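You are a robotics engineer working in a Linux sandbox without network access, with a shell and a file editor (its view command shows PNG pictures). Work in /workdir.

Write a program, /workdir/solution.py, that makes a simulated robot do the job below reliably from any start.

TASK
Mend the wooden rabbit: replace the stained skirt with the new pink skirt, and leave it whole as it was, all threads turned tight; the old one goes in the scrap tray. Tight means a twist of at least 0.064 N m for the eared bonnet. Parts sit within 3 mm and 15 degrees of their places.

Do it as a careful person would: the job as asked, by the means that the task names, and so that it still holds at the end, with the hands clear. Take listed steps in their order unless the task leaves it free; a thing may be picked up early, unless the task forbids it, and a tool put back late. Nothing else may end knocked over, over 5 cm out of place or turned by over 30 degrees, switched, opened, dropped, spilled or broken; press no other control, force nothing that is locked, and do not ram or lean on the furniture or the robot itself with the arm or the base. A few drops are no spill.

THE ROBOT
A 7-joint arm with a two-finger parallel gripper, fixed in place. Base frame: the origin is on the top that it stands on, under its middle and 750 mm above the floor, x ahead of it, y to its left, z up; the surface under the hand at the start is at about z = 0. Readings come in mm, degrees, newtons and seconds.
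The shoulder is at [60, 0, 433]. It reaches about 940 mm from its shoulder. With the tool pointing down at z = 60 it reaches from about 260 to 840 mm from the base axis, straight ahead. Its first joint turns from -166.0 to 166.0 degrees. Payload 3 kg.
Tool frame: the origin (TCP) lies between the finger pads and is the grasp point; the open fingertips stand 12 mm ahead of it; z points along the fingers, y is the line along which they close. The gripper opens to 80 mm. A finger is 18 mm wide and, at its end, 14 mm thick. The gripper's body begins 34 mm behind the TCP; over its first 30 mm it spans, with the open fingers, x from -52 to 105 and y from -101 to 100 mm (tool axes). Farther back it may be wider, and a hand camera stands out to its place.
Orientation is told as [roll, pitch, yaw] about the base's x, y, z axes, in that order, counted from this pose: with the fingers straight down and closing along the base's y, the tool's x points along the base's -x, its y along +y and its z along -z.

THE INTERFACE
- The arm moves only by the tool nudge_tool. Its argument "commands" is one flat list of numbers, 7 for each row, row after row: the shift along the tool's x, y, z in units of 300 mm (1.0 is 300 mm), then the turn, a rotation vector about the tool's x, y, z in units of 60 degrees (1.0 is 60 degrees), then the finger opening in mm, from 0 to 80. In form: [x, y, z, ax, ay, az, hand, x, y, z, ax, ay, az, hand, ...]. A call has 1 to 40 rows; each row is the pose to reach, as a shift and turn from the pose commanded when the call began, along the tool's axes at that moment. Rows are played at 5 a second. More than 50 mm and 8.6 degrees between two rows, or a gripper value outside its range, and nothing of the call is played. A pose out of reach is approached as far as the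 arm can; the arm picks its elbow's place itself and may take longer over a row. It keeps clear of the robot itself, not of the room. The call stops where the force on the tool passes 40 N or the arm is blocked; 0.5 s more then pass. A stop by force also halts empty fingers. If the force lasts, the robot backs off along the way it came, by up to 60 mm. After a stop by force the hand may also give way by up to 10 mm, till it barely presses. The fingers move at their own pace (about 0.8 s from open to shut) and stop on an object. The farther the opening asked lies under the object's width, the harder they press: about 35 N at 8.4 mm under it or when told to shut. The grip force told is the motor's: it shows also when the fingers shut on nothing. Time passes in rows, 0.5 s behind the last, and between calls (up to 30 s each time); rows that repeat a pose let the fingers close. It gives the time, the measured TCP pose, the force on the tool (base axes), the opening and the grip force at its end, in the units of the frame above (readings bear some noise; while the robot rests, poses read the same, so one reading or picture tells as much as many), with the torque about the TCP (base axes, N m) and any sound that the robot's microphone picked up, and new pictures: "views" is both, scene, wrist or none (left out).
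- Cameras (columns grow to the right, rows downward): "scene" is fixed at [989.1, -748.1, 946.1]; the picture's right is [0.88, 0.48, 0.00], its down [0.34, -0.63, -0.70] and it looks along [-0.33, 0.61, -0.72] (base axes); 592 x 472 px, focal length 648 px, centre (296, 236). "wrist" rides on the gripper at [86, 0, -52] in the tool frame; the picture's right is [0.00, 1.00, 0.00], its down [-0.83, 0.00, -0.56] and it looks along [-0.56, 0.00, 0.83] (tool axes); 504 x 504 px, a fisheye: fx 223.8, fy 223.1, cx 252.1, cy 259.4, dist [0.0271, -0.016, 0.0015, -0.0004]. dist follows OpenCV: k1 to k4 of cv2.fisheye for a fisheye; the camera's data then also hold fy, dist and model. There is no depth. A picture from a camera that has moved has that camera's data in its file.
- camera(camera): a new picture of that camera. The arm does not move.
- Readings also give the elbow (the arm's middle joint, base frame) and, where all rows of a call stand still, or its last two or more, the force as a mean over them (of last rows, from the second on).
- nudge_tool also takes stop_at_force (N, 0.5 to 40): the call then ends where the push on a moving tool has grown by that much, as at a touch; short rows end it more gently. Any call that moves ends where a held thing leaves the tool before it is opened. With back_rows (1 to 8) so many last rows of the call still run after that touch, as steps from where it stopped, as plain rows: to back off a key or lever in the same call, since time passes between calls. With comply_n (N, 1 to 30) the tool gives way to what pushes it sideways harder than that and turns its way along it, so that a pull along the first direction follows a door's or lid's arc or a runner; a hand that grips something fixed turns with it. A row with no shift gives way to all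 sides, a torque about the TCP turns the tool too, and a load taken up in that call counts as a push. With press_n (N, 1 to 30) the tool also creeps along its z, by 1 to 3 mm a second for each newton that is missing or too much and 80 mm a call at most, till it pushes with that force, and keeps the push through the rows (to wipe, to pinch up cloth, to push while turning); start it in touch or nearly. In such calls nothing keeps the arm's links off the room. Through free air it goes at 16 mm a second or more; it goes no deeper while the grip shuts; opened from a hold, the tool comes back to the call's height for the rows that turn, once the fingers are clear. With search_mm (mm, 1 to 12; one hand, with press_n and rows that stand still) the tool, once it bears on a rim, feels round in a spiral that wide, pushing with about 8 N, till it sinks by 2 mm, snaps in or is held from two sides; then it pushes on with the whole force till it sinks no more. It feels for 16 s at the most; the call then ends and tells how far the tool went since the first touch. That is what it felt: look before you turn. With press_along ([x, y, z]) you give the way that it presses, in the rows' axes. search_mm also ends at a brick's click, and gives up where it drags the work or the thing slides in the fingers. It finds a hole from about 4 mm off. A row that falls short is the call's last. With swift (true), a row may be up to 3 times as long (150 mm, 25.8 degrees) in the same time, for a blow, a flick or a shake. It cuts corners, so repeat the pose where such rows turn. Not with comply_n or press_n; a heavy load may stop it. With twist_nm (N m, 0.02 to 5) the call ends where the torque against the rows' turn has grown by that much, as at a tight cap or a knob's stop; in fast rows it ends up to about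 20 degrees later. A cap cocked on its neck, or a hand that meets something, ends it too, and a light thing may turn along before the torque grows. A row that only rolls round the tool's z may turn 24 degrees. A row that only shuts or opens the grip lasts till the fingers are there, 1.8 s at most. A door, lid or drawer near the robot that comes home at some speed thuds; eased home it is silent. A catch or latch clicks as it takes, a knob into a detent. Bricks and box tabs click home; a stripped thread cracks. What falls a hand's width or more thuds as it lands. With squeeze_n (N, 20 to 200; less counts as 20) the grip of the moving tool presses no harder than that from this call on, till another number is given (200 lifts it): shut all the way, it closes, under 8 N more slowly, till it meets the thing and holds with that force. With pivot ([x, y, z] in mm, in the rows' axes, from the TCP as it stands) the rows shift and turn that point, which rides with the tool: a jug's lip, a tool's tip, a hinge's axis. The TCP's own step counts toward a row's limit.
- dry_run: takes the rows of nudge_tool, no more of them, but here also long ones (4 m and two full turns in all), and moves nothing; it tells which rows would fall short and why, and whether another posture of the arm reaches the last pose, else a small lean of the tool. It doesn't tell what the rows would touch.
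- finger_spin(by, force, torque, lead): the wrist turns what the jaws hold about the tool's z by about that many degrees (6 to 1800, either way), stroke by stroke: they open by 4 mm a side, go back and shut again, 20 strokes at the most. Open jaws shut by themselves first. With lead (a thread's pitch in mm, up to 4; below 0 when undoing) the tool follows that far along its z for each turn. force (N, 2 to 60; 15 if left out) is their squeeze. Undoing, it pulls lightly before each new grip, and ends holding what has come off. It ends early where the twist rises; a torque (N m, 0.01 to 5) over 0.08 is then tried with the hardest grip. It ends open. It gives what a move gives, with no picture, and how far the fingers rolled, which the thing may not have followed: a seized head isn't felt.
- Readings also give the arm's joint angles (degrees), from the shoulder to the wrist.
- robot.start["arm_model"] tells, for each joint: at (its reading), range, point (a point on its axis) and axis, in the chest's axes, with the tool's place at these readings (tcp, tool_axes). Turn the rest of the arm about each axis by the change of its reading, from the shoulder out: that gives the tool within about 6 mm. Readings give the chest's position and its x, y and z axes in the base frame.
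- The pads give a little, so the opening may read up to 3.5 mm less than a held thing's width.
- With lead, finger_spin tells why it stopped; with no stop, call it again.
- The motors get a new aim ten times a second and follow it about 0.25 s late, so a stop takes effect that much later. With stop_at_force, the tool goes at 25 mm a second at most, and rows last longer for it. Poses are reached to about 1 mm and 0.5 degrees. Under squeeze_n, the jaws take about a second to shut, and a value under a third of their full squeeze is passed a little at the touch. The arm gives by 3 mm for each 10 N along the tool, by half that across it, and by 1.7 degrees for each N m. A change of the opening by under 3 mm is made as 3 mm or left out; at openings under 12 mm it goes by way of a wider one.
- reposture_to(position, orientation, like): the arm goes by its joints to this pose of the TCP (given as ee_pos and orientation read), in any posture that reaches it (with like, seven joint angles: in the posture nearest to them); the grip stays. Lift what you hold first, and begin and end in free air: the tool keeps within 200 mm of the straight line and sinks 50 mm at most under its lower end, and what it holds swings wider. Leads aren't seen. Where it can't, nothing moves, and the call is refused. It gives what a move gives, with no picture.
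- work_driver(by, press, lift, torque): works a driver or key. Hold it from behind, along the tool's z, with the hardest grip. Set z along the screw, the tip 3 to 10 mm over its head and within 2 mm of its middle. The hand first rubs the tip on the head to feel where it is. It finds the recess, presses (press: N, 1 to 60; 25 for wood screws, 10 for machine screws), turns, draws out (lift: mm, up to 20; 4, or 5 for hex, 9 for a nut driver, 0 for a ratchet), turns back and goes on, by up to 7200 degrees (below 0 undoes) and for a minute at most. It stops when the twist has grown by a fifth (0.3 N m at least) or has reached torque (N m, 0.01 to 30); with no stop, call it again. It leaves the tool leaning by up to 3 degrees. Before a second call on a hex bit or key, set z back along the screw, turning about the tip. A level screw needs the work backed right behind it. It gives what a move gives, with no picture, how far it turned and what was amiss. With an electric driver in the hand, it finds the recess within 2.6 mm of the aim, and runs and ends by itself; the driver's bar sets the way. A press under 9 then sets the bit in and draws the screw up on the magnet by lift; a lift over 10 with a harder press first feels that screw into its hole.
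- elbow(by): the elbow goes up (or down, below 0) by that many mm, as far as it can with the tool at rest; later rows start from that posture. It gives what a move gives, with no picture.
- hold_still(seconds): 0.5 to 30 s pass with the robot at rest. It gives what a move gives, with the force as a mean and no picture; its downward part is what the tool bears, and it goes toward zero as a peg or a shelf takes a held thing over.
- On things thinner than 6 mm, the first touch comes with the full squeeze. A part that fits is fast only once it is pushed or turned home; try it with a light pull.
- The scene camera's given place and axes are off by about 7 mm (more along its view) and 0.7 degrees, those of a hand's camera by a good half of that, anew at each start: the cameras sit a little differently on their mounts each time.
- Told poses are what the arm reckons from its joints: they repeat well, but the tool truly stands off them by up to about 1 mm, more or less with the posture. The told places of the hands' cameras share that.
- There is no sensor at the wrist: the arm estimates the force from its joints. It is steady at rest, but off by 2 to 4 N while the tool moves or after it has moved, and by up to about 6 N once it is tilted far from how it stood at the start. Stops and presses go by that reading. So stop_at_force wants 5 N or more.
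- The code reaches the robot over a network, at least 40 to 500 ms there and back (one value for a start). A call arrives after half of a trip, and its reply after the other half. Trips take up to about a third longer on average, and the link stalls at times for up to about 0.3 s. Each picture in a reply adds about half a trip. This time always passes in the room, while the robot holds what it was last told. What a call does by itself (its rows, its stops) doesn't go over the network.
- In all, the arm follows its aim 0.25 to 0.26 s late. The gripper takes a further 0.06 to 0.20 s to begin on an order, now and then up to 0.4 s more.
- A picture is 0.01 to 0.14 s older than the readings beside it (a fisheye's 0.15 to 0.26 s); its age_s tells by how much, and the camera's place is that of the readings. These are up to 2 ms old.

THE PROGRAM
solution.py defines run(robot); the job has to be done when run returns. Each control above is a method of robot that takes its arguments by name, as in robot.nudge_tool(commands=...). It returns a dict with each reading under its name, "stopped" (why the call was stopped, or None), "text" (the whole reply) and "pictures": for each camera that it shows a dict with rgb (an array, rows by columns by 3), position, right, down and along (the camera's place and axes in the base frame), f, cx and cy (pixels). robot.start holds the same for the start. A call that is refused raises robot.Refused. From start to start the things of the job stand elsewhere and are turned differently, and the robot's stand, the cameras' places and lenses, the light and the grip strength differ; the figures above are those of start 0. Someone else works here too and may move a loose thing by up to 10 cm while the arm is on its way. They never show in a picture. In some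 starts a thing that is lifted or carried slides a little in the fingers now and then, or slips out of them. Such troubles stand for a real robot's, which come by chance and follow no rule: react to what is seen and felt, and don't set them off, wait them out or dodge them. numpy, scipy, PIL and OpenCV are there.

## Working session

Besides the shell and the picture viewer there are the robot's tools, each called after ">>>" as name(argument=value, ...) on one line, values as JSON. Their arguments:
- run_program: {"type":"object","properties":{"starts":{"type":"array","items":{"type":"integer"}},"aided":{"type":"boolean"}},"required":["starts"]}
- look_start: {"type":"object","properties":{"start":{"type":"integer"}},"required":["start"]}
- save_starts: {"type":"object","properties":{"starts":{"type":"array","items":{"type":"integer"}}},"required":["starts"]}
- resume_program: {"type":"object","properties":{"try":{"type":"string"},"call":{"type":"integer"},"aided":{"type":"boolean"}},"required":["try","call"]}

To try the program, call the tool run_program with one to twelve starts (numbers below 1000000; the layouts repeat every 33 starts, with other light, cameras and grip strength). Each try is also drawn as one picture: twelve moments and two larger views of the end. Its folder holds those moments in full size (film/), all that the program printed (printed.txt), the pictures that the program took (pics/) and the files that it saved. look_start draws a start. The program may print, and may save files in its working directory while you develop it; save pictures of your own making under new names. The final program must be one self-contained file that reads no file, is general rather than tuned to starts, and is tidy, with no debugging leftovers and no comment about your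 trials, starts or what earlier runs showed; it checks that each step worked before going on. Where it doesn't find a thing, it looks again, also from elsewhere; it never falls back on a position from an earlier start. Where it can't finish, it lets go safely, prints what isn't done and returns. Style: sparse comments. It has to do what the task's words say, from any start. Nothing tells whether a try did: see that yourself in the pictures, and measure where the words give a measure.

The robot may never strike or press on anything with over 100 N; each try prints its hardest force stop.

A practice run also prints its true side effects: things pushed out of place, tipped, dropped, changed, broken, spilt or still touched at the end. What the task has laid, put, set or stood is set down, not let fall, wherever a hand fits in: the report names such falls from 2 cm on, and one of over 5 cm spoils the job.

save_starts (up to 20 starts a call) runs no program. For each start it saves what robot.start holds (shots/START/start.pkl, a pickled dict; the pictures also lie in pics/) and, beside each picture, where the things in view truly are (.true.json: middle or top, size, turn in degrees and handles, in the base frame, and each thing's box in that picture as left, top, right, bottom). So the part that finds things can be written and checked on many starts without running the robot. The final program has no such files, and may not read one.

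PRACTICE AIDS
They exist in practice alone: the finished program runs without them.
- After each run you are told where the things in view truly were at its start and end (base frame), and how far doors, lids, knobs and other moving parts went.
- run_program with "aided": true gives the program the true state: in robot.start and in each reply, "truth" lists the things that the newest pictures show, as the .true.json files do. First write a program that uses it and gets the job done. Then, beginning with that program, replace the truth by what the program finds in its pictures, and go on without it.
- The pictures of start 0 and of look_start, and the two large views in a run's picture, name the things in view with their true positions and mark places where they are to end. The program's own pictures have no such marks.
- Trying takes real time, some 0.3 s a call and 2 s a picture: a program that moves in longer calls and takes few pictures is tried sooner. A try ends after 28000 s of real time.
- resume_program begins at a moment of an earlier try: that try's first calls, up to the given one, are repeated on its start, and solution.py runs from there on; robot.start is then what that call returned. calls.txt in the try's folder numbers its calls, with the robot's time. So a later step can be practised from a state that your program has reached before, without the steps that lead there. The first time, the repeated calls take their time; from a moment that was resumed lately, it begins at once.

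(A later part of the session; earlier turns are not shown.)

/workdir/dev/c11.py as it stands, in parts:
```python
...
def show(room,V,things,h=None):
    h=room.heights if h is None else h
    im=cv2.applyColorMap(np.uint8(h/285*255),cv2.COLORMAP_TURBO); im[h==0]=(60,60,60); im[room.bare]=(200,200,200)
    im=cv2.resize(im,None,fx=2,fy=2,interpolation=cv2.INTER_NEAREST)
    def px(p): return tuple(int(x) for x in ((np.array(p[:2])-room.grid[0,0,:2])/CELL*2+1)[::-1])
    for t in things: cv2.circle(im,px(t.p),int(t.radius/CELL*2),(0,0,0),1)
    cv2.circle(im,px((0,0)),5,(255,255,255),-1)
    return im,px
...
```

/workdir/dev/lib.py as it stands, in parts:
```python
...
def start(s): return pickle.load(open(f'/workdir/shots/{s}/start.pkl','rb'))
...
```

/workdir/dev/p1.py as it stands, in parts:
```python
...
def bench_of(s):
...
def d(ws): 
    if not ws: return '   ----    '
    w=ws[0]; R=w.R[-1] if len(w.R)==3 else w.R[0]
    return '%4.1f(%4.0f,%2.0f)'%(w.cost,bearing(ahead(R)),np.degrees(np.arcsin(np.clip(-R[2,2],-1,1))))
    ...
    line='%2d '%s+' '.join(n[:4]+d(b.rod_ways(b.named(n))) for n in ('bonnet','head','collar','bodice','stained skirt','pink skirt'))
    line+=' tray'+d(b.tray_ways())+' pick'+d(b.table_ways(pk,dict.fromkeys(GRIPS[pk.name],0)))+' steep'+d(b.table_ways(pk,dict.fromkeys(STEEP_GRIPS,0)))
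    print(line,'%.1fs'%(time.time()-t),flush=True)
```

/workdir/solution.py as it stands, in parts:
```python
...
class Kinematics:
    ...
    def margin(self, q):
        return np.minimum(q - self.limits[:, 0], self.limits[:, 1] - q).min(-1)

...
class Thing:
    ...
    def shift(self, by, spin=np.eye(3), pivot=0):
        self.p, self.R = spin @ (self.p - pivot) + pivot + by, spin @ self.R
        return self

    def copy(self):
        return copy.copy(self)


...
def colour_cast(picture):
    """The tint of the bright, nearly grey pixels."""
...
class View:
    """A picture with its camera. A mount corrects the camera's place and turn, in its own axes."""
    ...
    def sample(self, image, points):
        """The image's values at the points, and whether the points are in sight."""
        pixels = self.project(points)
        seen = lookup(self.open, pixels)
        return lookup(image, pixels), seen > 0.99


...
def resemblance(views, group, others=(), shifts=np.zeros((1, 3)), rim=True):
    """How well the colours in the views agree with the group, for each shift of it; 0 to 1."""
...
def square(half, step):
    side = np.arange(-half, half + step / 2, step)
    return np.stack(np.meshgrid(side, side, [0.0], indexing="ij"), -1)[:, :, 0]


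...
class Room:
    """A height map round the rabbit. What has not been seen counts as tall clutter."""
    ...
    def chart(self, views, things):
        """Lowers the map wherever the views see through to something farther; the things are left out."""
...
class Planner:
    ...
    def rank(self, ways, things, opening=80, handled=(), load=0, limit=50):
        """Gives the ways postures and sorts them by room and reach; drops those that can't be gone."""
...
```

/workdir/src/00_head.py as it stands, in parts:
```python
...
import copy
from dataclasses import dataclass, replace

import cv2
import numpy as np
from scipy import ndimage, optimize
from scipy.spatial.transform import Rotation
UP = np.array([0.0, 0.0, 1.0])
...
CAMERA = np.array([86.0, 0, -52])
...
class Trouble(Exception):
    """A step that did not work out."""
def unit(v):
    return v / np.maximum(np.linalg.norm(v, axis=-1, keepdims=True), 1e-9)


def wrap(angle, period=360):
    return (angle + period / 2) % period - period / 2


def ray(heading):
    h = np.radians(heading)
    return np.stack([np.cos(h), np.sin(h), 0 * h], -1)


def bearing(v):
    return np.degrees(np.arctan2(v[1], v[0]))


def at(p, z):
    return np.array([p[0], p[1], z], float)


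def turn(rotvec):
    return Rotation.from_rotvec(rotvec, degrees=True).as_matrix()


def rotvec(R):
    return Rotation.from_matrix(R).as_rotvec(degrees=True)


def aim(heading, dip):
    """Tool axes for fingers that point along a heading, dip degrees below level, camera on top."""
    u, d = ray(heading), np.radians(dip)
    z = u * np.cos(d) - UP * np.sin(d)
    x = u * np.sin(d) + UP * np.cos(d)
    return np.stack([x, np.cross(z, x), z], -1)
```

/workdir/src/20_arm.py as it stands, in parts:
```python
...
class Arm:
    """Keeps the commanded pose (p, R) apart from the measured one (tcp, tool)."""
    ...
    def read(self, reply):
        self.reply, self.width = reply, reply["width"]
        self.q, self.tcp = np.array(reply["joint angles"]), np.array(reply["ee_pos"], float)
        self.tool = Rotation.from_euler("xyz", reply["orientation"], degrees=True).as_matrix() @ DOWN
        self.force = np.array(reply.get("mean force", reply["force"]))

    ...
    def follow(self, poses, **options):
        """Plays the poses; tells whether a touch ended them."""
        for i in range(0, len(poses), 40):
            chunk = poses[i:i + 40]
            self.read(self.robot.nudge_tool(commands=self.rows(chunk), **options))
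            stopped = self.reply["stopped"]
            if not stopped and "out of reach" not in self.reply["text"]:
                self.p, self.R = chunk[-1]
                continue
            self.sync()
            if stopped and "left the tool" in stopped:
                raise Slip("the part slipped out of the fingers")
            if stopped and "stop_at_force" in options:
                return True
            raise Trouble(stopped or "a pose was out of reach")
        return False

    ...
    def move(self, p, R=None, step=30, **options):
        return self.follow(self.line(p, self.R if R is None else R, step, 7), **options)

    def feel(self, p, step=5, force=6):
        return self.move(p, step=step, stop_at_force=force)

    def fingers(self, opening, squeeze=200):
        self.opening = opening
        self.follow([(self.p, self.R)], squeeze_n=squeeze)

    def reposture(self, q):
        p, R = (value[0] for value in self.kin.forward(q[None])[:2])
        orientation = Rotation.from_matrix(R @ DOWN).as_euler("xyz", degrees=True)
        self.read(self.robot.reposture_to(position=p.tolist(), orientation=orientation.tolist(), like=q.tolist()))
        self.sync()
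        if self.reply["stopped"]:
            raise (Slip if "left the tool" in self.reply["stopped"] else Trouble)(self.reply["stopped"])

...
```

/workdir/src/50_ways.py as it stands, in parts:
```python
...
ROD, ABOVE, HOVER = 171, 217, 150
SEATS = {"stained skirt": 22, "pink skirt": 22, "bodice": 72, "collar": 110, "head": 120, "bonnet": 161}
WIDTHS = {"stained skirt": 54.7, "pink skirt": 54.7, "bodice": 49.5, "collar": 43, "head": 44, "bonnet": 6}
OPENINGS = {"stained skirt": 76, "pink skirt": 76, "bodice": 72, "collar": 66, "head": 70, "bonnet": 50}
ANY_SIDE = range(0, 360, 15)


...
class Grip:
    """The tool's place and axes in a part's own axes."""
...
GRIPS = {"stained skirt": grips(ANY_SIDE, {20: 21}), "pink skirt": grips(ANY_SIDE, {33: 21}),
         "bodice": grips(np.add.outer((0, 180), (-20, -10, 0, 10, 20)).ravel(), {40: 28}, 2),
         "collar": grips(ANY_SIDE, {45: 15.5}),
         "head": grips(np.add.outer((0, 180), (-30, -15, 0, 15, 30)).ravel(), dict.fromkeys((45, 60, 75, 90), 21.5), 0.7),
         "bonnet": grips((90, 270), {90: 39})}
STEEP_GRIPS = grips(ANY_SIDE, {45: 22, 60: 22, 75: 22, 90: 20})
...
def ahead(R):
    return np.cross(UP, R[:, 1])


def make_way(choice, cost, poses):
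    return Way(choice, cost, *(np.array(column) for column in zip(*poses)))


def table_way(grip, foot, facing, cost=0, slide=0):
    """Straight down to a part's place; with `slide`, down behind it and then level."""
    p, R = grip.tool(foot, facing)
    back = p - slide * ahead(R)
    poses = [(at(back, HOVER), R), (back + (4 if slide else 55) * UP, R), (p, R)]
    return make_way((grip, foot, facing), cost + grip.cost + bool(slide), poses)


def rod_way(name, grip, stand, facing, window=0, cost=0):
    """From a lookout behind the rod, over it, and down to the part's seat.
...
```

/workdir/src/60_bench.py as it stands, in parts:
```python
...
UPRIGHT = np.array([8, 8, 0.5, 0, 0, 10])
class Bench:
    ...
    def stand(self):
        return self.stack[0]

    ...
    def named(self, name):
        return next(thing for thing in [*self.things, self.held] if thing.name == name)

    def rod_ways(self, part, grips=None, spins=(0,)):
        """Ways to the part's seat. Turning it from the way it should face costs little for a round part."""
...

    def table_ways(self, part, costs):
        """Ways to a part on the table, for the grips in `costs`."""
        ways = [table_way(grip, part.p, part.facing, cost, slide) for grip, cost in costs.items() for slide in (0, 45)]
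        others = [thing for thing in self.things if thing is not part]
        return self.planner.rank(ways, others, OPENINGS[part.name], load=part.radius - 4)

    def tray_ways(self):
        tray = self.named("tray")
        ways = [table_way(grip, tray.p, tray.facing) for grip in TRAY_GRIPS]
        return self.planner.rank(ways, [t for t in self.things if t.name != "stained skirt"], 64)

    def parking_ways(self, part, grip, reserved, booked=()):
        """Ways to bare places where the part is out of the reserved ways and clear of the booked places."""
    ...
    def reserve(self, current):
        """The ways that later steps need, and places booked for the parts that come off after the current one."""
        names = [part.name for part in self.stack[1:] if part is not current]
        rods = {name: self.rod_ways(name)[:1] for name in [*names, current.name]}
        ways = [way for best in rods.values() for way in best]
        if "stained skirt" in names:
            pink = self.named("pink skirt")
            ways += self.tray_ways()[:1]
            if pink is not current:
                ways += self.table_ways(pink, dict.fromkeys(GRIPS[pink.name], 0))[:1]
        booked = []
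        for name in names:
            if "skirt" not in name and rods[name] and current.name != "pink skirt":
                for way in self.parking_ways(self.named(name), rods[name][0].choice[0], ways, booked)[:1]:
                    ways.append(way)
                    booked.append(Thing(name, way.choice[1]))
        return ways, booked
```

```bash
cd /workdir && python - <<'E'
def sub(f,a,b):
    s=open(f).read(); assert s.count(a)==1,(f,a,s.count(a)); open(f,'w').write(s.replace(a,b))
s=open('src/20_arm.py').read().replace('"left the tool"','"held thing"'); open('src/20_arm.py','w').write(s)
sub('src/20_arm.py','''    def feel(self, p, step=5, force=6):
        return self.move(p, step=step, stop_at_force=force)
''','''    def feel(self, p, R=None, step=5, force=6, **options):
        """A guarded move; tells whether it met something."""
        return self.move(p, R, step, stop_at_force=force, **options)

    def reach(self, p, R=None, force=7, **options):
        """A guarded move that has to get there. The force reading is noisy, so a stop counts only if it repeats."""
        for attempt in range(5):
            before = self.tcp
            if not self.feel(p, R, force=force, **options):
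                return
            if attempt and np.linalg.norm(self.tcp - before) < 1.5:
                break
        raise Trouble("something is in the hand's way")

    def lower(self, p):
        """Goes down until something bears, which should be at p."""
        self.reach(p + 6 * UP)
        for _ in range(3):
            if not self.feel(p - 5 * UP, step=1.5, force=5):
                raise Trouble("the part found nothing to stand on")
            if self.tcp[2] < p[2] + 2:
                return
        if self.tcp[2] > p[2] + 4:
            raise Trouble("the part would not go down")

    def settle(self):
        """Takes out what the arm lags behind its command."""
        p, R = self.p, self.R
        self.move(2 * p - self.tcp, R @ self.tool.T @ R)
        self.p, self.R = p, R

    def roll(self, angle, rise=0, rate=8):
        count = int(np.ceil(abs(angle) / rate))
        self.follow([(self.p + rise * i / count * UP, turn(angle * i / count * UP) @ self.R) for i in range(1, count + 1)])
''')
sub('src/60_bench.py','''        names = [part.name for part in self.stack[1:] if part is not current]
        rods = {name: self.rod_ways(name)[:1] for name in [*names, current.name]}
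        ways = [way for best in rods.values() for way in best]
        if "stained skirt" in names:
            pink = self.named("pink skirt")
            ways += self.tray_ways()[:1]
            if pink is not current:
                ways += self.table_ways(pink, dict.fromkeys(GRIPS[pink.name], 0))[:1]
        booked = []
        for name in names:
            if "skirt" not in name and rods[name] and current.name != "pink skirt":
                for way in self.parking_ways(self.named(name), rods[name][0].choice[0], ways, booked)[:1]:
                    ways.append(way)
                    booked.append(Thing(name, way.choice[1]))
        return ways, booked
''','''        pink = self.named("pink skirt")
        rods = {part: self.rod_ways(part)[:1] for part in dict.fromkeys([*self.stack[1:], current, pink])}
        ways, booked = [way for best in rods.values() for way in best], []
        if self.stack[1:] and self.stack[1].name == "stained skirt":
            ways += self.tray_ways()[:1]
            if pink is not current:
                ways += self.table_ways(pink, GRIPS[pink.name], bare=True)[:1] or self.table_ways(pink, STEEP_GRIPS, bare=True)[:1]
            for part in self.stack[2:]:
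                for rod in rods[part]:
                    for way in self.parking_ways(part, rod.choice[0], ways, booked)[:1]:
                        ways.append(way)
                        booked.append(Thing(part.name, way.choice[1]))
        return ways, booked
''')
sub('src/60_bench.py','''    def table_ways(self, part, costs):
        """Ways to a part on the table, for the grips in `costs`."""
        ways = [table_way(grip, part.p, part.facing, cost, slide) for grip, cost in costs.items() for slide in (0, 45)]
        others = [thing for thing in self.things if thing is not part]
''','''    def table_ways(self, part, grips, bare=False):
        """Ways to a part on the table; with `bare`, as if the stand were empty."""
        ways = [table_way(grip, part.p, part.facing, slide=slide) for grip in grips for slide in (0, 45)]
        others = [thing for thing in self.loose + (self.stack[:1] if bare else self.stack) if thing is not part]
''')
sub('dev/p1.py',"dict.fromkeys(GRIPS[pk.name],0)","GRIPS[pk.name],True")
sub('dev/p1.py',"dict.fromkeys(STEEP_GRIPS,0)","STEEP_GRIPS,True")
sub('src/00_head.py','from dataclasses import dataclass, replace\n','from dataclasses import dataclass, replace\nfrom itertools import product\n')
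sub('src/00_head.py','from scipy import ndimage, optimize','from scipy import ndimage')
E
cat > src/70_look.py <<'E'


# ---------------------------------------------------------------- keeping track of things

class Moved(Trouble):
    """A thing is not where the plan had it."""


class Scout(Bench):
    def __init__(self, robot):
        self.robot, arm = robot, Arm(robot)
        super().__init__(arm, Room(np.zeros(3), np.array(robot.start["pictures"]["scene"]["position"])))
        self.first = View(robot.start["pictures"]["wrist"], arm.cast), arm.tcp, arm.tool

    def go(self, ways):
        """Takes the hand to the beginning of the first of the ways that it can get to."""
        for way in ways[:15]:
            route = self.planner.route(way.q[0], self.things, 45 * bool(self.held))
            try:
                for q in route or ():
                    self.arm.reposture(q)
            except self.robot.Refused:
                continue
            if route:
                return way
        raise Trouble("the arm finds no clear way")

    def tour(self, centre, heights, spread=330):
        """Views from the given heights that show as much as can be of the place round the centre."""
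        arm, (first, p, R) = self.arm, self.first
        vantages = [(reach, height) for reach, height in VANTAGES if height in heights]
        ways = []
        for side, (reach, height), (spin, dip) in product(range(0, 360, 30), vantages, GAZES):
            tool, lens = aim(side + spin, dip), at(centre, height - reach / 9) + reach * ray(side)
            ways.append(make_way((lens, height), 0, [(lens - tool @ CAMERA, tool)]))
        ways = self.planner.rank(ways, self.things, limit=300)
        probes = (square(420, 60).reshape(-1, 1, 3) + np.outer((40, 150, 260), UP)).reshape(-1, 3) * spread / 330
        need = np.exp(-(np.linalg.norm(probes[:, :2] + 0.3 * spread * unit(centre[:2]), axis=1) / spread) ** 2)
        probes += at(centre, 0)
        sights = [first.sample(first.open, (probes[None] - way.p[0]) @ way.R[0] @ R.T + p)[1][0]
                  * unit(way.choice[0] - probes)[:, 2] ** 2 for way in ways]
        taken, views = [], []

        def worth(way, sight):
            novelty = min((np.linalg.norm(way.choice[0] - old.choice[0]) / 200
                           + np.linalg.norm(rotvec(way.R[0] @ old.R[0].T)) / 90 for old in taken), default=0)
            travel = np.abs(way.q[0] - arm.q).max() / 150 + np.linalg.norm(way.q[0] - arm.q) / 400
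            return 6 * sight @ need / need.sum() + novelty - travel - 6 * np.exp(-arm.kin.margin(way.q[0]) / 7)

        for height in heights:
            order = np.argsort([9 * (way.choice[1] != height) - worth(way, sight) for way, sight in zip(ways, sights)])
            taken.append(self.go([ways[i] for i in order]))
            need *= 1 - 0.6 * next(sight for way, sight in zip(ways, sights) if way is taken[-1])
            views.append(self.look())
        return views

    def survey(self):
        """Finds the rabbit, the pink skirt and the tray, corrects the hand camera's mount and maps the rest."""
        rabbit = [Thing("stand", np.zeros(3))] + [Thing(name, SEATS[name] * UP) for name in ("stained skirt", *ORDER[1:])]
        pink, tray = Thing("pink skirt", np.zeros(3)), Thing("tray", np.zeros(3))
        scene, views, mount = self.robot.start["pictures"]["scene"], [self.first[0]], self.arm.mount
        for attempt in range(3):
            search([View(scene, colour_cast(scene))], rabbit, np.zeros(3), 950)
            self.room = self.planner.room = Room(rabbit[0].p, self.room.lens)
            views += self.tour(rabbit[0].p, (HIGH,) * 4 + (LOW,) * 3)
            reach = 450 + 200 * attempt
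            if search(views, rabbit, rabbit[0].p, reach - 300) > 0.24 and search(views, [pink], rabbit[0].p, reach, rabbit) > 0.24:
                fit(views, [rabbit, [pink]], UPRIGHT, mount=mount, windows=(8, 5, 4, 3))
                if search(views, [tray], rabbit[0].p, reach, [*rabbit, pink]) > 0.4:
                    if fit(views, [rabbit, [pink], [tray]], UPRIGHT, mount=mount, windows=(4, 3, 2)).min() > 0.5:
                        self.stack, self.loose = rabbit, [pink, tray]
                        self.room.chart(views, [rabbit[0], pink, tray])
                        return
            scene, views, mount[:] = self.robot.camera(camera="scene")["pictures"]["scene"], [], 0
        raise Trouble("the rabbit, the pink skirt and the tray were not all found")

    def look(self):
        view = self.arm.look()
        if self.held:
            self.held.R = self.arm.tool @ self.grip.R.T
            self.held.p = self.arm.tcp - self.held.R @ self.grip.p
        return view

    def spot(self, group, views, reach=130):
        """Updates the group's place from the views; tells whether they show it."""
        others = [thing for thing in [*self.things, self.held] if thing and thing not in group]
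        best, found = 0, None
        for wide in (False, True):
            trial = [thing.copy() for thing in group]
            if wide:
                search(views, trial, trial[0].p, reach, others)
            share = fit(views, [trial], UPRIGHT, others, windows=(10, 6, 3, 2))[0]
            if share > max(best, 0.5) and resemblance(views, trial, others)[0] > 0.15:
                best, found = share, trial
            if best > 0.7:
                break
        for thing, new in zip(group, found or ()):
            thing.p, thing.R = new.p, new.R
        return bool(found)

    def locate(self, group, view=None, slack=12):
        """Measures the group's place from here; the plan is given up if it has moved or doesn't show."""
        before = group[0].copy()
        if not self.spot(group, [view or self.look()]):
            self.lost = group
            raise Trouble(f"the {before.name} is not in sight")
        if np.linalg.norm(group[0].p - before.p) > slack or abs(wrap(group[0].facing - before.facing)) > 15:
            raise Moved(f"the {before.name} has moved")

    def hold(self, part):
        self.held = part
        self.grip = Grip((self.arm.tcp - part.p) @ part.R, part.R.T @ self.arm.tool)

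    def check_grip(self, view):
        """Measures how the part sits in the fingers."""
        part, tool = self.held.copy(), self.arm.tool
        level = np.stack([ahead(tool), tool[:, 1], UP], 1)
        if fit([view], [[part]], IN_HAND, self.things, windows=(12, 8, 4, 3), frame=level)[0] > 0.4:
            self.held.p, self.held.R = part.p, part.R
            self.hold(self.held)
E
cat > src/80_job.py <<'E'


# ---------------------------------------------------------------- the job

PITCH, THREAD = 1.0, 1080
FEELERS = [np.zeros(3), *(1.6 * ray(np.arange(0, 360, 60))), *(3.1 * ray(np.arange(15, 360, 30)))]


class Job(Scout):
    scrapped = False
    lost = None

    def work(self):
        self.survey()
        for _ in range(12):
            try:
                while self.step():
                    pass
                return
            except Trouble as trouble:
                print(f"{trouble}; trying again")
                self.recover()
        raise Trouble("too much went wrong")

    def step(self):
        """Does what comes next; tells whether there was anything to do."""
        stripping = self.named("stained skirt") in self.stack
        if self.held and self.held.name == "stained skirt":
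            self.scrap()
        elif self.held and not stripping and self.scrapped and self.held.name == ORDER[len(self.stack) - 1]:
            self.put_on()
        elif self.held:
            self.park()
        elif stripping:
            self.take_off(self.stack[-1])
        elif not self.scrapped:
            self.fetch(self.named("stained skirt"))
        elif len(self.stack) <= len(ORDER):
            self.fetch(self.named(ORDER[len(self.stack) - 1]))
        else:
            return False
        return True

    def recover(self):
        arm = self.arm
        arm.feel(at(arm.p, max(arm.p[2], ABOVE)), force=12)

    def pinch(self, name):
        self.arm.fingers(0)
        if abs(self.arm.width - WIDTHS[name]) > 4:
            self.arm.fingers(OPENINGS[name])
            raise Trouble(f"the fingers missed the {name}")

    def grasp(self, part):
        self.pinch(part.name)
        across = self.arm.tool[:, 1]
        part.shift(at(across, 0) * (across @ (self.arm.tcp - part.middle)))
        (self.stack if part in self.stack else self.loose).remove(part)
        self.hold(part)

    def release(self, onto, foot, facing, opening=None):
        part, self.held = self.held, None
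        self.arm.fingers(opening or OPENINGS[part.name])
        part.p, part.R = np.array(foot, float), turn(facing * UP)
        onto.append(part)

    def screw(self, angle, roll, window):
        """Turns the bonnet in strokes; the hand's roll, which is told back, stays within a quarter turn of `window`."""
        arm, sense = self.arm, np.sign(angle)
        while True:
            stroke = sense * min(abs(angle), 90 + sense * (window - roll))
            arm.roll(stroke, PITCH * stroke / 360)
            angle, roll = angle - stroke, roll + stroke
            if not angle:
                return roll
            arm.fingers(OPENINGS["bonnet"])
            arm.roll(-180 * sense, rate=20)
            roll -= 180 * sense
            self.pinch("bonnet")

    def take_off(self, part):
        arm = self.arm
        grip, _, window = self.go(self.rod_ways(part)).choice
        arm.fingers(OPENINGS[part.name])
        self.locate(self.stack)
        way = rod_way(part.name, grip, self.stand, part.facing)
        arm.move(way.p[0], way.R[0])
        arm.reach(way.p[1])
        if part.name == "bonnet":
            arm.reach(way.p[2])
            arm.settle()
            self.pinch(part.name)
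            self.screw(THREAD + 20, 0, window)
            part.shift(arm.tcp - way.p[2], arm.tool @ way.R[2].T, part.p)
        else:
            arm.reach(way.p[-1])
        self.grasp(part)
        arm.reach(at(arm.p, ABOVE), force=6)
        arm.move(way.p[0], way.R[0])

    def park(self):
        arm, part = self.arm, self.held
        self.check_grip(self.look())
        _, foot, facing = self.go(self.parking_ways(part, self.grip, *self.reserve(part))).choice
        self.check_grip(self.look())
        p, R = self.grip.tool(foot, facing)
        arm.move(at(p, HOVER), R)
        arm.lower(p)
        self.release(self.loose, foot, facing)
        arm.reach(at(p, 90))
        arm.move(at(p, HOVER))
        self.locate([part])

    def scrap(self):
        arm, part, tray = self.arm, self.held, self.named("tray")
        grip = self.go(self.tray_ways()).choice[0]
        self.locate([tray])
        p, R = grip.tool(tray.p, tray.facing)
        arm.move(at(p, HOVER), R)
        arm.reach(p + 10 * UP)
        arm.feel(p - 6 * UP, step=1.5, force=5)
        self.release(self.loose, tray.p + 4 * UP, 0, 63)
        arm.reach(at(p, 90))
        arm.move(at(p, HOVER))
        self.scrapped = True
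        self.locate([part], slack=40)

    def fetch(self, part):
        arm = self.arm
        costs = {}
        for way in self.rod_ways(part):
            costs.setdefault(way.choice[0], way.cost)
        grips = GRIPS[part.name] if "skirt" in part.name else [replace(grip, cost=cost) for grip, cost in costs.items()]
        way = self.go(self.table_ways(part, grips))
        grip, _, _ = way.choice
        slide = np.linalg.norm(way.p[1, :2] - way.p[2, :2])
        arm.fingers(OPENINGS[part.name])
        self.locate([part])
        way = table_way(grip, part.p, part.facing, slide=slide)
        arm.move(way.p[0], way.R[0])
        arm.reach(way.p[1])
        self.locate([part])
        p, R = grip.tool(part.p, part.facing)
        arm.reach(arm.p + at(p - way.p[2], 0), R)
        arm.reach(p + 3 * UP)
        if arm.feel(p, step=1.5, force=5):
            arm.move(arm.p + 0.7 * UP)
        self.grasp(part)
        arm.reach(at(way.p[1], 70) + at(p - way.p[2], 0))
        arm.move(at(arm.p, HOVER))

    def thread(self, p):
        """Feels the held part's hole onto the rod; at p the part would stand on the rod's tip."""
        arm = self.arm
        arm.move(at(p, ABOVE))
        arm.settle()
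        for offset in FEELERS:
            arm.move(p + offset + 4 * UP)
            arm.feel(p + offset - 10 * UP, step=1.5, force=5)
            if arm.tcp[2] < p[2] - 4:
                return offset
            arm.move(at(arm.p, p[2] + 4))
        raise Trouble(f"the {self.held.name} would not go onto the rod")

    def put_on(self):
        arm, part = self.arm, self.held
        self.check_grip(self.look())
        spins = ANY_SIDE if part.name in ("pink skirt", "collar") else (0,)
        _, facing, window = self.go(self.rod_ways(part, [self.grip], spins)).choice
        view, facing = self.look(), facing - self.stand.facing
        self.check_grip(view)
        self.locate(self.stack, view)
        facing += self.stand.facing
        way = rod_way(part.name, self.grip, self.stand, facing)
        arm.move(way.p[0], way.R[0])
        offset = self.thread(self.grip.tool(at(self.stand.p, ROD), facing)[0])
        if part.name == "bonnet":
            self.screw(-THREAD - 8, 0, window)
            facing -= 8
            for thing in self.stack:
                thing.shift(0, turn(-8 * UP), thing.p)
        else:
            for p, R in zip(way.p[2:-1], way.R[2:-1]):
                arm.reach(p + offset, R, force=9, squeeze_n=20 if part.name == "pink skirt" else 200)
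            arm.lower(way.p[-1] + offset)
        self.release(self.stack, at(self.stand.p, SEATS[part.name]), facing)
        arm.reach(at(arm.p, ABOVE))
        arm.move(arm.p - 60 * ahead(arm.R))
        self.locate(self.stack)


def run(robot):
    job = Job(robot)
    try:
        job.work()
    except Trouble as trouble:
        print(f"Not done: {trouble}.")
E
python - <<'E'
def sub(f,a,b):
    s=open(f).read(); assert s.count(a)==1,(f,a,s.count(a)); open(f,'w').write(s.replace(a,b))
sub('src/50_ways.py','ANY_SIDE = range(0, 360, 15)\n','ORDER = ("pink skirt", "bodice", "collar", "head", "bonnet")\nANY_SIDE = range(0, 360, 15)\n')
sub('src/70_look.py','class Moved(Trouble):','''HIGH, LOW = 633, 440
VANTAGES = ((110, LOW), (240, LOW), (120, HIGH), (300, HIGH))
GAZES = ((0, 90), (0, 105), (180, 55), (180, 40), (90, 60), (270, 60))
IN_HAND = np.array([3, 0.5, 3, 0.7, 4, 5])


class Moved(Trouble):''')
sub('src/60_bench.py','[*self.things, self.held] if thing.name == name','[*self.things, self.held] if thing and thing.name == name')
E
cat > dev/tail.py <<'E'


# ======== DEV ========
import pickle as _pk, sys as _sys, time as _time, traceback as _tb
np.set_printoptions(precision=1,suppress=True,linewidth=200)
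_N={'rabbit stand':'stand','pink skirt':'pink skirt','stained skirt':'stained skirt','blue bodice':'bodice','ruff collar':'collar','wooden rabbit head':'head','eared bonnet':'bonnet'}
_LOG=open('log.txt','w'); _SHOTS=[]; _S={'truth':{}, 'job':None,'t':0}
def _log(*a): print('%5.0f'%_S['t'],*a,file=_LOG,flush=True)
def _note(reply):
    _S['t']=reply.get('time',_S['t'])
    if reply.get('pictures'):
        _S['truth']={}
        for t in reply.get('truth') or []:
            n=_N.get(t['name'])
            if n:
                f=t['yaw']-90; off={'bodice':4.0,'head':3.7}.get(n,0)
                _S['truth'][n]=(at(np.array(t['centre'])-off*ray(f),t['foot_top_z'][0]),f,t['tilt'])
def _err(th):
    t=_S['truth'].get(th.name)
    if not t: return '%s at %s f%.0f'%(th.name,th.p,th.facing)
    return '%s at %s err %s df %.0f tilt %.0f/%.0f'%(th.name,th.p,at(th.middle,th.p[2])-t[0],wrap(th.facing-t[1]),np.degrees(np.arccos(min(th.R[2,2],1))),t[2])
class _Robot:
    def __init__(s,r): s.r=r; s.start=r.start; s.Refused=r.Refused; s.n=0
    def __getattr__(s,k):
        def f(**kw):
            try: r=getattr(s.r,k)(**kw)
            except s.r.Refused as e: s.n+=1; _log('    #%d REFUSED'%s.n,k,str(e)[:200]); raise
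            s.n+=1; _note(r)
            extra=[l for l in r['text'].split('\n') if any(w in l for w in ('sound','out of reach','heard'))]
            if k in('nudge_tool','reposture_to'):
                _log('    #%d'%s.n,k[:5],len(kw.get('commands',[]))//7,{a:b for a,b in kw.items() if a in('stop_at_force',)} or '',r['ee_pos'],'F',r['force'],'Tz',r['ft_torque'][2],'w',r['width'],np.round(r['joint angles']).astype(int),(r['stopped'] or '')[:90],*extra)
            if k=='camera':
                j=_S['job']; _SHOTS.append(dict(n=s.n,p=j.arm.tcp,R=j.arm.tool,q=j.arm.q,width=j.arm.width,pictures=r['pictures'],truth=r.get('truth'),mount=j.arm.mount.copy(),cast=j.arm.cast,stack=[t.copy() for t in j.stack],loose=[t.copy() for t in j.loose],held=j.held and j.held.copy(),grip=j.grip))
                _log('    #%d picture %d'%(s.n,len(_SHOTS)-1))
            return r
        return f
_fit=fit
def fit(views,groups,play,*a,**k):
    before=[g[0].copy() for g in groups]; r=_fit(views,groups,play,*a,**k)
    for g,b,x in zip(groups,before,r): _log('  fit %.2f like %.2f moved %s'%(x,resemblance(views,g,a[0] if a else k.get('others',()))[0],g[0].p-b.p),_err(g[0]))
    return r
_search=search
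def search(views,group,*a,**k):
    r=_search(views,group,*a,**k); _log('  search %.2f'%r,_err(group[0])); return r
def _wrap(cls,name):
    f=getattr(cls,name)
    def g(self,*a,**k):
        _log(name.upper(),*[x.name for x in a if isinstance(x,Thing)],'held' if self.held else '',self.held.name if self.held else '','cpu %.0f'%_time.process_time())
        try: return f(self,*a,**k)
        except Trouble as e: _log('TROUBLE in',name,repr(e)); raise
    setattr(cls,name,g)
for _n in ('survey','take_off','park','scrap','fetch','put_on','recover','thread','relocate','tighten','inspect','give_up'):
    if hasattr(Job,_n): _wrap(Job,_n)
_go=Scout.go
def _go2(self,ways):
    if not ways: _log('  no ways')
    w=_go(self,ways); _log('  went way %d of %d cost %.1f heading %.0f dip %.0f dq %s'%([x is w for x in ways].index(True),len(ways),w.cost,bearing(ahead(w.R[0])),np.degrees(np.arcsin(np.clip(-w.R[0][2,2],-1,1))),np.round(self.arm.q-w.q[0]).astype(int))); return w
Scout.go=_go2
_init=Job.__init__
def _init2(self,robot): _S['job']=self; _init(self,robot)
Job.__init__=_init2
_run=run
def run(robot):
    _note(robot.start)
    try: _run(_Robot(robot))
    finally:
        j=_S['job']; _pk.dump(dict(shots=[{k:([(t.name,t.p,t.R) for t in v] if k in('stack','loose') else (v and (v.name,v.p,v.R)) if k=='held' else (v and (v.p,v.R)) if k=='grip' else v) for k,v in s.items()} for s in _SHOTS],room=(j.room.grid,j.room.heights,j.room.bare),start=robot.start),open('shots.pkl','wb'))
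        _log('END cpu %.0f'%_time.process_time())
E
cat > dev/mk.sh <<'E'
#!/bin/bash
cd /workdir; if [ "$1" = final ]; then cat src/*.py > solution.py; else cat src/*.py dev/tail.py > solution.py; fi; python -m py_compile solution.py; rm -rf __pycache__
E
chmod +x dev/mk.sh; dev/mk.sh
cd dev; cat > p6.py <<'E'
from p1 import *
for s in (map(int,sys.argv[1:]) if sys.argv[1:] else range(33)):
    b=bench_of(s); t=time.time(); line='%2d'%s
    for name in ('bonnet','head','collar','bodice'):
        part=b.stack[-1]; ws=b.rod_ways(part)
        if not ws: line+=' NO ROD '+name; break
        g=ws[0].choice[0]; b.stack.pop(); b.held=part
        ps=b.parking_ways(part,g,*b.reserve(part))
        if not ps: line+=' NO PARK '+name; break
        line+=' | %s %.1f park %.1f %s'%(name[:4],ws[0].cost,ps[0].cost,(ps[0].choice[1]-b.stand.p)[:2].round())
        part.p=ps[0].choice[1]; part.R=turn(ps[0].choice[2]*UP); b.loose.append(part); b.held=None
    else:
        pk=b.named('pink skirt')
        line+=' | st'+d(b.rod_ways(b.stack[1]))+' tray'+d(b.tray_ways())+' pick'+d(b.table_ways(pk,GRIPS[pk.name],True))+' pk'+d(b.rod_ways(pk))
    print(line,'%.1fs'%(time.time()-t),flush=True)
E
python p6.py 0 8 12 25 30 11
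```

```text
 0 | bonn 0.7 park 3.7 [115.  40.] | head 0.4 park 3.0 [ -35. -410.] | coll 0.4 park 2.2 [ -95. -290.] | bodi 0.8 park 1.7 [-170. -170.] | st 3.0(  84,20) tray 3.4( 180,55) pick 0.7(  60,33) pk 1.1(  99,33) 9.7s
 8 | bonn 5.3 park 4.5 [-65.  85.] | head 1.8 park 5.6 [325. 130.] | coll 0.6 park 3.1 [190. -80.] | bodi 1.8 park 4.2 [130. 115.] | st 0.8( 134,20) tray 3.2(  90,55) pick   ----     pk 0.8( 149,33) 8.9s
12 | bonn 0.7 park 3.0 [-155. -395.] | head 0.5 park 2.5 [-230. -290.] | coll 0.5 park 1.9 [-110. -110.] | bodi 2.5 park 2.6 [ -50. -275.] | st 1.5(  85,20) tray 3.3( 180,55) pick 4.9( 135,33) pk 1.0(  70,33) 9.2s
25 | bonn 0.7 park 2.5 [-155. -335.] | head 0.6 park 2.2 [-65. 100.] | coll 0.4 park 2.0 [  10. -140.] | bodi 1.4 park 2.6 [ -65. -260.] | st 1.3(  69,20) tray 3.4( 180,55) pick 0.6(  90,33) pk 1.0(  54,33) 9.9s
30 | bonn 6.4 park 6.1 [325.  -5.] | head 2.5 park 6.0 [310. 175.] | coll 0.9 park 3.4 [190. -35.] | bodi 2.6 park 5.1 [115. 145.] | st 0.8( 155,20) tray 3.3( -90,55) pick   ----     pk 1.0( 155,33) 8.7s
11 | bonn 5.0 park 5.3 [-110. -425.] | head 1.8 park 6.0 [175.  40.] | coll 1.0 park 2.5 [-125.   10.] | bodi 1.4 park 5.0 [  55. -185.] | st 1.2(  37,20) tray 3.2(-180,55) pick 1.7( -75,33) pk 1.3(  67,33) 7.9s
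```

>>> run_program(starts=[0], aided=true)

```text
start 0: the program ran to its end; ended at 580 s after 343 calls; force stops 0; side effects: none; picture: runs/021_start0/film.png
truly, at the start (base frame, mm): rabbit stand middle [641.0, -31.0, 86.0], turned 39.0 degrees; pink skirt middle [700.0, -213.0, 25.0], turned 13.0 degrees; blue bodice middle [644.0, -34.0, 91.0], turned 39.0 degrees; ruff collar middle [641.0, -31.0, 115.0], turned 39.0 degrees; wooden rabbit head middle [644.0, -34.0, 140.0], turned 39.0 degrees; eared bonnet middle [641.0, -31.0, 194.0], turned 39.0 degrees; stained skirt middle [641.0, -31.0, 47.0], turned 39.0 degrees; scrap tray top [660.0, 125.0, 4.0], turned 90.0 degrees; doll ear middle [269.0, -163.0, 224.0], turned to 0.1 degrees (shut -60.0, open 60.0); ball of yarn middle [379.0, 67.0, 104.0], turned -70.0 degrees; ball of yarn middle [448.0, 1.0, 49.0], turned -83.0 degrees; ball of yarn middle [337.0, -14.0, 53.0], turned 110.0 degrees; doll ear middle [195.0, -161.0, 224.0], turned to 0.1 degrees (shut -60.0, open 60.0); wicker basket middle [390.0, 70.0, 43.0], turned -82.0 degrees; far doll arm middle [297.0, -209.0, 67.0], turned to 0.0 degrees (shut -40.0, open 170.0); ball of yarn middle [427.0, 153.0, 55.0], turned 99.0 degrees
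truly, at the end (base frame, mm): rabbit stand middle [641.0, -31.0, 86.0], turned 58.0 degrees; pink skirt middle [641.0, -30.0, 47.0], turned 65.0 degrees; blue bodice middle [502.0, -241.0, 21.0], turned 170.0 degrees; ruff collar middle [550.0, -334.0, 5.0], turned -152.0 degrees; wooden rabbit head middle [607.0, -438.0, 20.0], turned -148.0 degrees; eared bonnet middle [564.0, 190.0, 33.0], turned 164.0 degrees; stained skirt middle [674.0, 127.0, 29.0], turned 156.0 degrees; scrap tray top [660.0, 125.0, 4.0], turned 90.0 degrees; ball of yarn middle [448.0, 1.0, 49.0], turned -83.0 degrees; scrap tray middle [660.0, 125.0, 11.0], turned 90.0 degrees; ball of yarn middle [379.0, 67.0, 104.0], turned -70.0 degrees; ball of yarn middle [427.0, 153.0, 55.0], turned 99.0 degrees; wicker basket middle [390.0, 70.0, 43.0], turned -82.0 degrees; ball of yarn middle [337.0, -14.0, 53.0], turned 110.0 degrees; doll ear middle [269.0, -163.0, 224.0], turned to 0.1 degrees (shut -60.0, open 60.0); ball of yarn middle [320.0, 137.0, 48.0], turned -94.0 degrees
truly, parts that move: doll ear turns from -60 (shut) to 60 (open) degrees: 0.1 at the start, 0.1 to 0.1 on the way, 0.1 at the end; doll ear turns from -60 (shut) to 60 (open) degrees: 0.1 at the start, 0.1 to 0.1 on the way, 0.1 at the end; far doll arm turns from -40 (shut) to 170 (open) degrees: 0 at the start, 0 to 0 on the way, 0 at the end; doll ear turns from -60 (shut) to 60 (open) degrees: 0.1 at the start, 0.1 to 0.1 on the way, 0.1 at the end; doll leg turns from -12 (shut) to 85 (open) degrees: -0.1 at the start, -0.1 to -0.1 on the way, -0.1 at the end
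the head has moved; trying again
the stand has moved; trying again
the part slipped out of the fingers; trying again
something is in the hand's way; trying again
something is in the hand's way; trying again
something is in the hand's way; trying again
something is in the hand's way; trying again
something is in the hand's way; trying again
something is in the hand's way; trying again
something is in the hand's way; trying again
something is in the hand's way; trying again
something is in the hand's way; trying again
Not done: too much went wrong.
```

```bash
cd /workdir && grep -v "^ *[0-9]* *#" runs/021_start0/log.txt | cut -c1-170 | head -130
```

```text
    0 SURVEY   cpu 0
    0   search 0.51 stand at [645. -30.   0.] err [4. 1. 0.] df 11 tilt 0/0
    3   went way 0 of 1192 cost 0.3 heading -120 dip 60 dq [ 5  0 -5  0  0  0  0]
   10   went way 0 of 1192 cost 0.4 heading 60 dip 55 dq [ 1 -2  1  0 -2 -2  1]
   13   went way 0 of 1192 cost 0.4 heading 90 dip 90 dq [ 0 -1  1  0 -1 -1  1]
   17   went way 0 of 1192 cost 0.3 heading 120 dip 60 dq [ 1  1 -2  0  1  0 -1]
   21   went way 0 of 1192 cost 1.0 heading 180 dip 60 dq [-1  0  2  0 -1  0  0]
   28   went way 0 of 1192 cost 0.7 heading -30 dip 90 dq [ 1 -1 -2  0  1  0  0]
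   32   went way 0 of 1192 cost 0.5 heading -120 dip 75 dq [0 0 0 0 0 0 0]
   33   search 0.43 stand at [640. -31.   0.] err [-1.  0.  0.] df 11 tilt 0/0
   33   search 0.52 pink skirt at [ 701. -214.    0.] err [ 1. -1.  0.] df 77 tilt 0/0
   33   fit 0.84 like 0.48 moved [ 1.7 -0.4  0.5] stand at [641.7 -31.4   0.5] err [ 0.7 -0.4  0.5] df -1 tilt 0/0
   33   fit 0.92 like 0.55 moved [-0.7  0.2  0.1] pink skirt at [ 700.3 -213.8    0.1] err [ 0.3 -0.8  0.1] df 71 tilt 0/0
   33   search 0.64 tray at [658.7 123.6   0. ] f90
   33   fit 0.88 like 0.48 moved [ 0.  -0.   0.2] stand at [641.7 -31.4   0.7] err [ 0.7 -0.4  0.7] df -1 tilt 0/0
   33   fit 0.94 like 0.55 moved [ 0.  -0.1  0.1] pink skirt at [ 700.3 -213.9    0.2] err [ 0.3 -0.9  0.2] df 70 tilt 0/0
   33   fit 0.88 like 0.57 moved [ 1.8  2.1 -0.3] tray at [660.5 125.7  -0.3] f90
   33 TAKE_OFF bonnet   cpu 19
   53   went way 0 of 17 cost 0.7 heading -142 dip 90 dq [-1  0  2  0 -1  0  1]
   55   fit 0.92 like 0.65 moved [-0.1 -0.3  0.3] stand at [641.6 -31.7   1. ] err [ 0.6 -0.7  1. ] df -0 tilt 0/0
  132 PARK held bonnet cpu 20
  133   fit 0.96 like 0.57 moved [ 0.1 -0.7 -0.3] bonnet at [687.8   5.1 179.3] err [0.6 0.3 1.3] df 0 tilt 0/0
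  141   went way 0 of 301 cost 3.8 heading -15 dip 90 dq [ 1  0 -1  0  1  0  0]
  142   fit 0.94 like 0.55 moved [ 0.3 -0.8  0.6] bonnet at [565.2 188.7 112.6] err [ 1.5 -0.1  1.6] df 1 tilt 1/1
  157   fit 0.86 like 0.68 moved [-0.3 -0.3  0.1] bonnet at [564.7 189.7   0.1] err [ 0.7 -0.3  0.1] df 1 tilt 0/0
  157 TAKE_OFF head   cpu 24
  160   went way 0 of 218 cost 0.3 heading -51 dip 90 dq [ 1 -1 -1  0  1  0 -1]
  163   fit 0.71 like 0.62 moved [ 0.6  0.3 -0. ] stand at [642.2 -31.4   0.9] err [ 1.2 -0.4  0.9] df -17 tilt 0/0
  178 PARK held head cpu 24
  179   fit 0.36 like 0.52 moved [ 1.2 -0.9  1.3] head at [604.3  13.2 198.2] err [ 1.5 -1.8  2.2] df -12 tilt 0/0
  187   went way 0 of 295 cost 3.3 heading 105 dip 90 dq [0 0 0 0 0 0 0]
  188   fit 0.36 like 0.38 moved [-0.2  0.5  1.3] head at [ 610.1 -439.6  131. ] err [0.  2.4 2. ] df -12 tilt 0/0
  204   fit 0.96 like 0.58 moved [-1.1 -1.5  0. ] head at [ 608.9 -441.5    0. ] err [-0.1 -0.4  0. ] df -0 tilt 0/0
  204 TROUBLE in park Moved('the head has moved')
  204 RECOVER   cpu 27
  208 TAKE_OFF collar   cpu 27
  210   went way 0 of 125 cost 0.3 heading 86 dip 45 dq [0 0 0 0 0 0 0]
  212   fit 0.92 like 0.61 moved [-0.6 -0.2  0. ] stand at [641.6 -31.6   1. ] err [ 0.6 -0.6  1. ] df -0 tilt 0/0
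  212 TROUBLE in take_off Moved('the stand has moved')
  212 RECOVER   cpu 28
  213 TAKE_OFF collar   cpu 28
  214   went way 0 of 123 cost 0.2 heading 88 dip 45 dq [0 0 0 0 0 0 0]
  216   fit 0.95 like 0.60 moved [ 0.  -0.   0.1] stand at [641.7 -31.7   1. ] err [ 0.7 -0.7  1. ] df 0 tilt 0/0
  233 PARK held collar cpu 28
  234   fit 0.84 like 0.54 moved [0.  0.9 1.7] collar at [ 639.8 -101.2  204.5] err [-0.2 -0.2  2.5] df 1 tilt 0/1
  239   went way 0 of 266 cost 2.4 heading -120 dip 45 dq [ 1  0 -1  0  1  0 -1]
  240   fit 0.83 like 0.72 moved [ 0.5 -0.7 -0.2] collar at [ 550.1 -335.9  137.5] err [1.2 0.2 3.5] df 0 tilt 1/1
  259   fit 1.00 like 0.77 moved [1.1 0.6 0.1] collar at [ 551.1 -334.4    0.1] err [ 1.1 -0.4  0.1] df 1 tilt 0/0
  259 TAKE_OFF bodice   cpu 30
  262   went way 0 of 44 cost 0.8 heading -32 dip 40 dq [-1  0  1  0  0  1  0]
  264   fit 0.88 like 0.58 moved [0.1 0.8 0. ] stand at [641.7 -30.9   1. ] err [0.7 0.1 1. ] df 0 tilt 0/0
  283 PARK held bodice cpu 30
  284   fit 0.81 like 0.50 moved [-0.   0.2  1. ] bodice at [581.9   5.4 190.8] err [0.3 0.3 1.8] df 0 tilt 0/0
  291   went way 0 of 262 cost 2.0 heading 150 dip 40 dq [ 1  0 -1  0  1  0  0]
  292   fit 0.84 like 0.61 moved [ 0.8 -0.7 -0.4] bodice at [ 475.8 -200.6  123.9] err [ 0.4 -0.6  1.9] df 0 tilt 0/0
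  307   fit 0.94 like 0.52 moved [ 0.3 -0.   0. ] bodice at [ 475.3 -200.     0. ] err [ 0.8 -1.   0. ] df -0 tilt 0/0
  307 TAKE_OFF stained skirt   cpu 32
  309   went way 0 of 15 cost 2.6 heading 88 dip 20 dq [0 0 0 0 0 0 0]
  312   fit 0.93 like 0.61 moved [-0.1 -1.3 -0.1] stand at [641.6 -32.2   1. ] err [ 0.6 -1.2  1. ] df -0 tilt 0/0
  335 SCRAP held stained skirt cpu 32
  338   went way 0 of 119 cost 3.2 heading -180 dip 55 dq [ 0  0  0  0 -1  0  0]
  340   fit 0.96 like 0.62 moved [ 3.8  0.2 -0. ] tray at [664.3 125.9  -0.3] f90
  354   fit 0.23 like 0.36 moved [ 3.8  1.1 -0. ] stained skirt at [668.1 127.    3.7] err [-5.9  0.  -0.3] df -68 tilt 0/0
  354   search 0.50 stained skirt at [675.3 127.9   3.7] err [ 1.3  0.9 -0.3] df -66 tilt 0/0
  354   fit 0.83 like 0.51 moved [-0.6 -0.9  0. ] stained skirt at [674.7 127.1   3.8] err [ 0.7  0.1 -0.2] df -65 tilt 0/0
  354 FETCH pink skirt   cpu 33
  358   went way 0 of 62 cost 0.7 heading 53 dip 33 dq [ 0  0 -1  0  1  0  0]
  361   fit 1.00 like 0.65 moved [-0.5  0.1  0.3] pink skirt at [ 699.8 -213.7    0.6] err [-0.2 -0.7  0.6] df 69 tilt 0/0
  367   fit 0.99 like 0.72 moved [0.1 0.4 0.2] pink skirt at [ 699.9 -213.3    0.7] err [-0.1 -0.3  0.7] df 70 tilt 0/0
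  378 PUT_ON held pink skirt cpu 34
  379   fit 0.77 like 0.75 moved [ 0.2  0.  -0.3] pink skirt at [ 700.  -213.6  128.7] err [ 0.  -0.7  0.7] df 68 tilt 0/0
  381   went way 0 of 16 cost 0.9 heading 105 dip 33 dq [0 0 1 0 0 0 0]
  382   fit 0.77 like 0.77 moved [-0.3 -0.5  0.1] pink skirt at [ 659.4 -100.3  195.5] err [ 0.5 -0.3  0.5] df 68 tilt 0/0
  382   fit 0.92 like 0.67 moved [ 0.1  0.2 -0. ] stand at [641.7 -32.    1. ] err [ 0.7 -1.   1. ] df -0 tilt 0/0
  384 THREAD held pink skirt cpu 34
  411   fit 0.95 like 0.61 moved [ 0.3 -0.2 -0. ] stand at [642.  -32.2   0.9] err [ 1.  -1.2  0.9] df -1 tilt 0/0
  411 FETCH bodice   cpu 35
  414   went way 0 of 60 cost 1.6 heading 150 dip 40 dq [ 1  0 -1  0  1  0 -1]
  416   fit 0.95 like 0.51 moved [-0.2  0.1  0. ] bodice at [ 475.1 -199.9    0.1] err [ 0.6 -0.9  0.1] df -0 tilt 0/0
  422   fit 0.91 like 0.60 moved [ 0.3 -0.   0.2] bodice at [ 475.4 -200.     0.2] err [ 0.9 -1.   0.2] df -0 tilt 0/0
  433 TROUBLE in fetch Slip('the part slipped out of the fingers')
  433 RECOVER held bodice cpu 35
  436 PUT_ON held bodice cpu 35
  437   fit 0.00 like 0.46 moved [ 0. -0. -0.] bodice at [ 474.5 -198.6  188.8] err [-26.8  46.2 201.8] df 70 tilt 0/90
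  442   went way 0 of 7 cost 1.0 heading -32 dip 40 dq [-1  0  1  0  0  0  0]
  443   fit 0.12 like 0.28 moved [-0.6  0.3  0.7] bodice at [582.5   5.9 189.7] err [ 81.3 250.8 202.7] df -119 tilt 0/90
  443   fit 0.96 like 0.60 moved [0.1 1.3 0. ] stand at [642.1 -31.    1. ] err [1.1 0.  1. ] df -0 tilt 0/0
  444 THREAD held bodice cpu 35
  452 TROUBLE in put_on Trouble("something is in the hand's way")
  452 RECOVER held bodice cpu 35
  455 PUT_ON held bodice cpu 35
  456   fit 0.18 like 0.42 moved [-0.7  0.3 -1. ] bodice at [641.1 -30.9 187.2] err [140.5 213.8 200.2] df -107 tilt 2/90
  457   went way 0 of 7 cost 0.4 heading -32 dip 40 dq [-1  0  1  0  0  0  0]
  458   fit 0.09 like 0.27 moved [-0.6  0.2  0.5] bodice at [582.3   6.7 189.1] err [ 81.1 251.7 202.1] df -119 tilt 0/90
  458   fit 0.94 like 0.59 moved [-0.5  0.3  0.1] stand at [641.6 -30.6   1. ] err [0.6 0.4 1. ] df -1 tilt 0/0
  460 THREAD held bodice cpu 36
  468 TROUBLE in put_on Trouble("something is in the hand's way")
  468 RECOVER held bodice cpu 36
  470 PUT_ON held bodice cpu 36
  471   fit 0.17 like 0.38 moved [-0.9  0.5 -1.1] bodice at [641.3 -29.2 187. ] err [141.2 215.  200. ] df -110 tilt 4/90
  473   went way 0 of 7 cost 0.5 heading -32 dip 40 dq [-1  0  1  0 -1  0  1]
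  474   fit 0.12 like 0.22 moved [-1.   0.7  0.9] bodice at [581.4   7.5 189.6] err [ 80.4 252.2 202.6] df -119 tilt 1/90
  474   fit 0.90 like 0.63 moved [-0.3 -0.2  0.1] stand at [641.3 -30.8   1.1] err [0.3 0.2 1.1] df -1 tilt 0/0
  476 THREAD held bodice cpu 36
  484 TROUBLE in put_on Trouble("something is in the hand's way")
  484 RECOVER held bodice cpu 36
  486 PUT_ON held bodice cpu 36
  487   fit 0.17 like 0.42 moved [-0.1 -0.1 -1. ] bodice at [641.2 -30.8 187.7] err [140.6 213.8 200.7] df -107 tilt 2/90
  489   went way 0 of 7 cost 0.5 heading -32 dip 40 dq [-2  0  2  0  0  0  0]
  490   fit 0.16 like 0.27 moved [-0.7  0.4  0.8] bodice at [582.1   7.2 189.7] err [ 80.7 252.1 202.7] df -120 tilt 0/90
  490   fit 0.93 like 0.59 moved [-0.2  0.1  0.1] stand at [641.2 -30.7   1.1] err [0.2 0.3 1.1] df -1 tilt 0/0
  491 THREAD held bodice cpu 36
  499 TROUBLE in put_on Trouble("something is in the hand's way")
  499 RECOVER held bodice cpu 36
  501 PUT_ON held bodice cpu 36
  502   fit 0.18 like 0.42 moved [-0.6  0.3 -0.6] bodice at [641.1 -30.6 187.5] err [140.3 214.2 200.5] df -109 tilt 2/90
  504   went way 0 of 7 cost 0.5 heading -32 dip 40 dq [-2  0  2  0 -1  1  0]
  505   fit 0.10 like 0.28 moved [-0.6  0.3  0.5] bodice at [581.4   6.7 188.9] err [ 80.  251.7 201.9] df -119 tilt 0/90
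  505   fit 0.93 like 0.63 moved [ 0.3 -0.2  0. ] stand at [641.5 -30.9   1.2] err [0.5 0.1 1.2] df -1 tilt 0/0
  506 THREAD held bodice cpu 37
  515 TROUBLE in put_on Trouble("something is in the hand's way")
  515 RECOVER held bodice cpu 37
  517 PUT_ON held bodice cpu 37
  518   fit 0.19 like 0.44 moved [-0.3  0.1 -1. ] bodice at [641.2 -30.8 187. ] err [140.6 214.  200. ] df -107 tilt 2/90
  520   went way 0 of 7 cost 0.5 heading -32 dip 40 dq [-1  0  1  0  0  0  0]
  521   fit 0.11 like 0.29 moved [-0.8  0.5  0.9] bodice at [582.2   7.3 189.8] err [ 81.2 252.1 202.8] df -119 tilt 1/90
  521   fit 0.92 like 0.61 moved [-0.1  0.2  0.1] stand at [641.4 -30.7   1.2] err [0.4 0.3 1.2] df -0 tilt 0/0
  522 THREAD held bodice cpu 37
  531 TROUBLE in put_on Trouble("something is in the hand's way")
  531 RECOVER held bodice cpu 37
```

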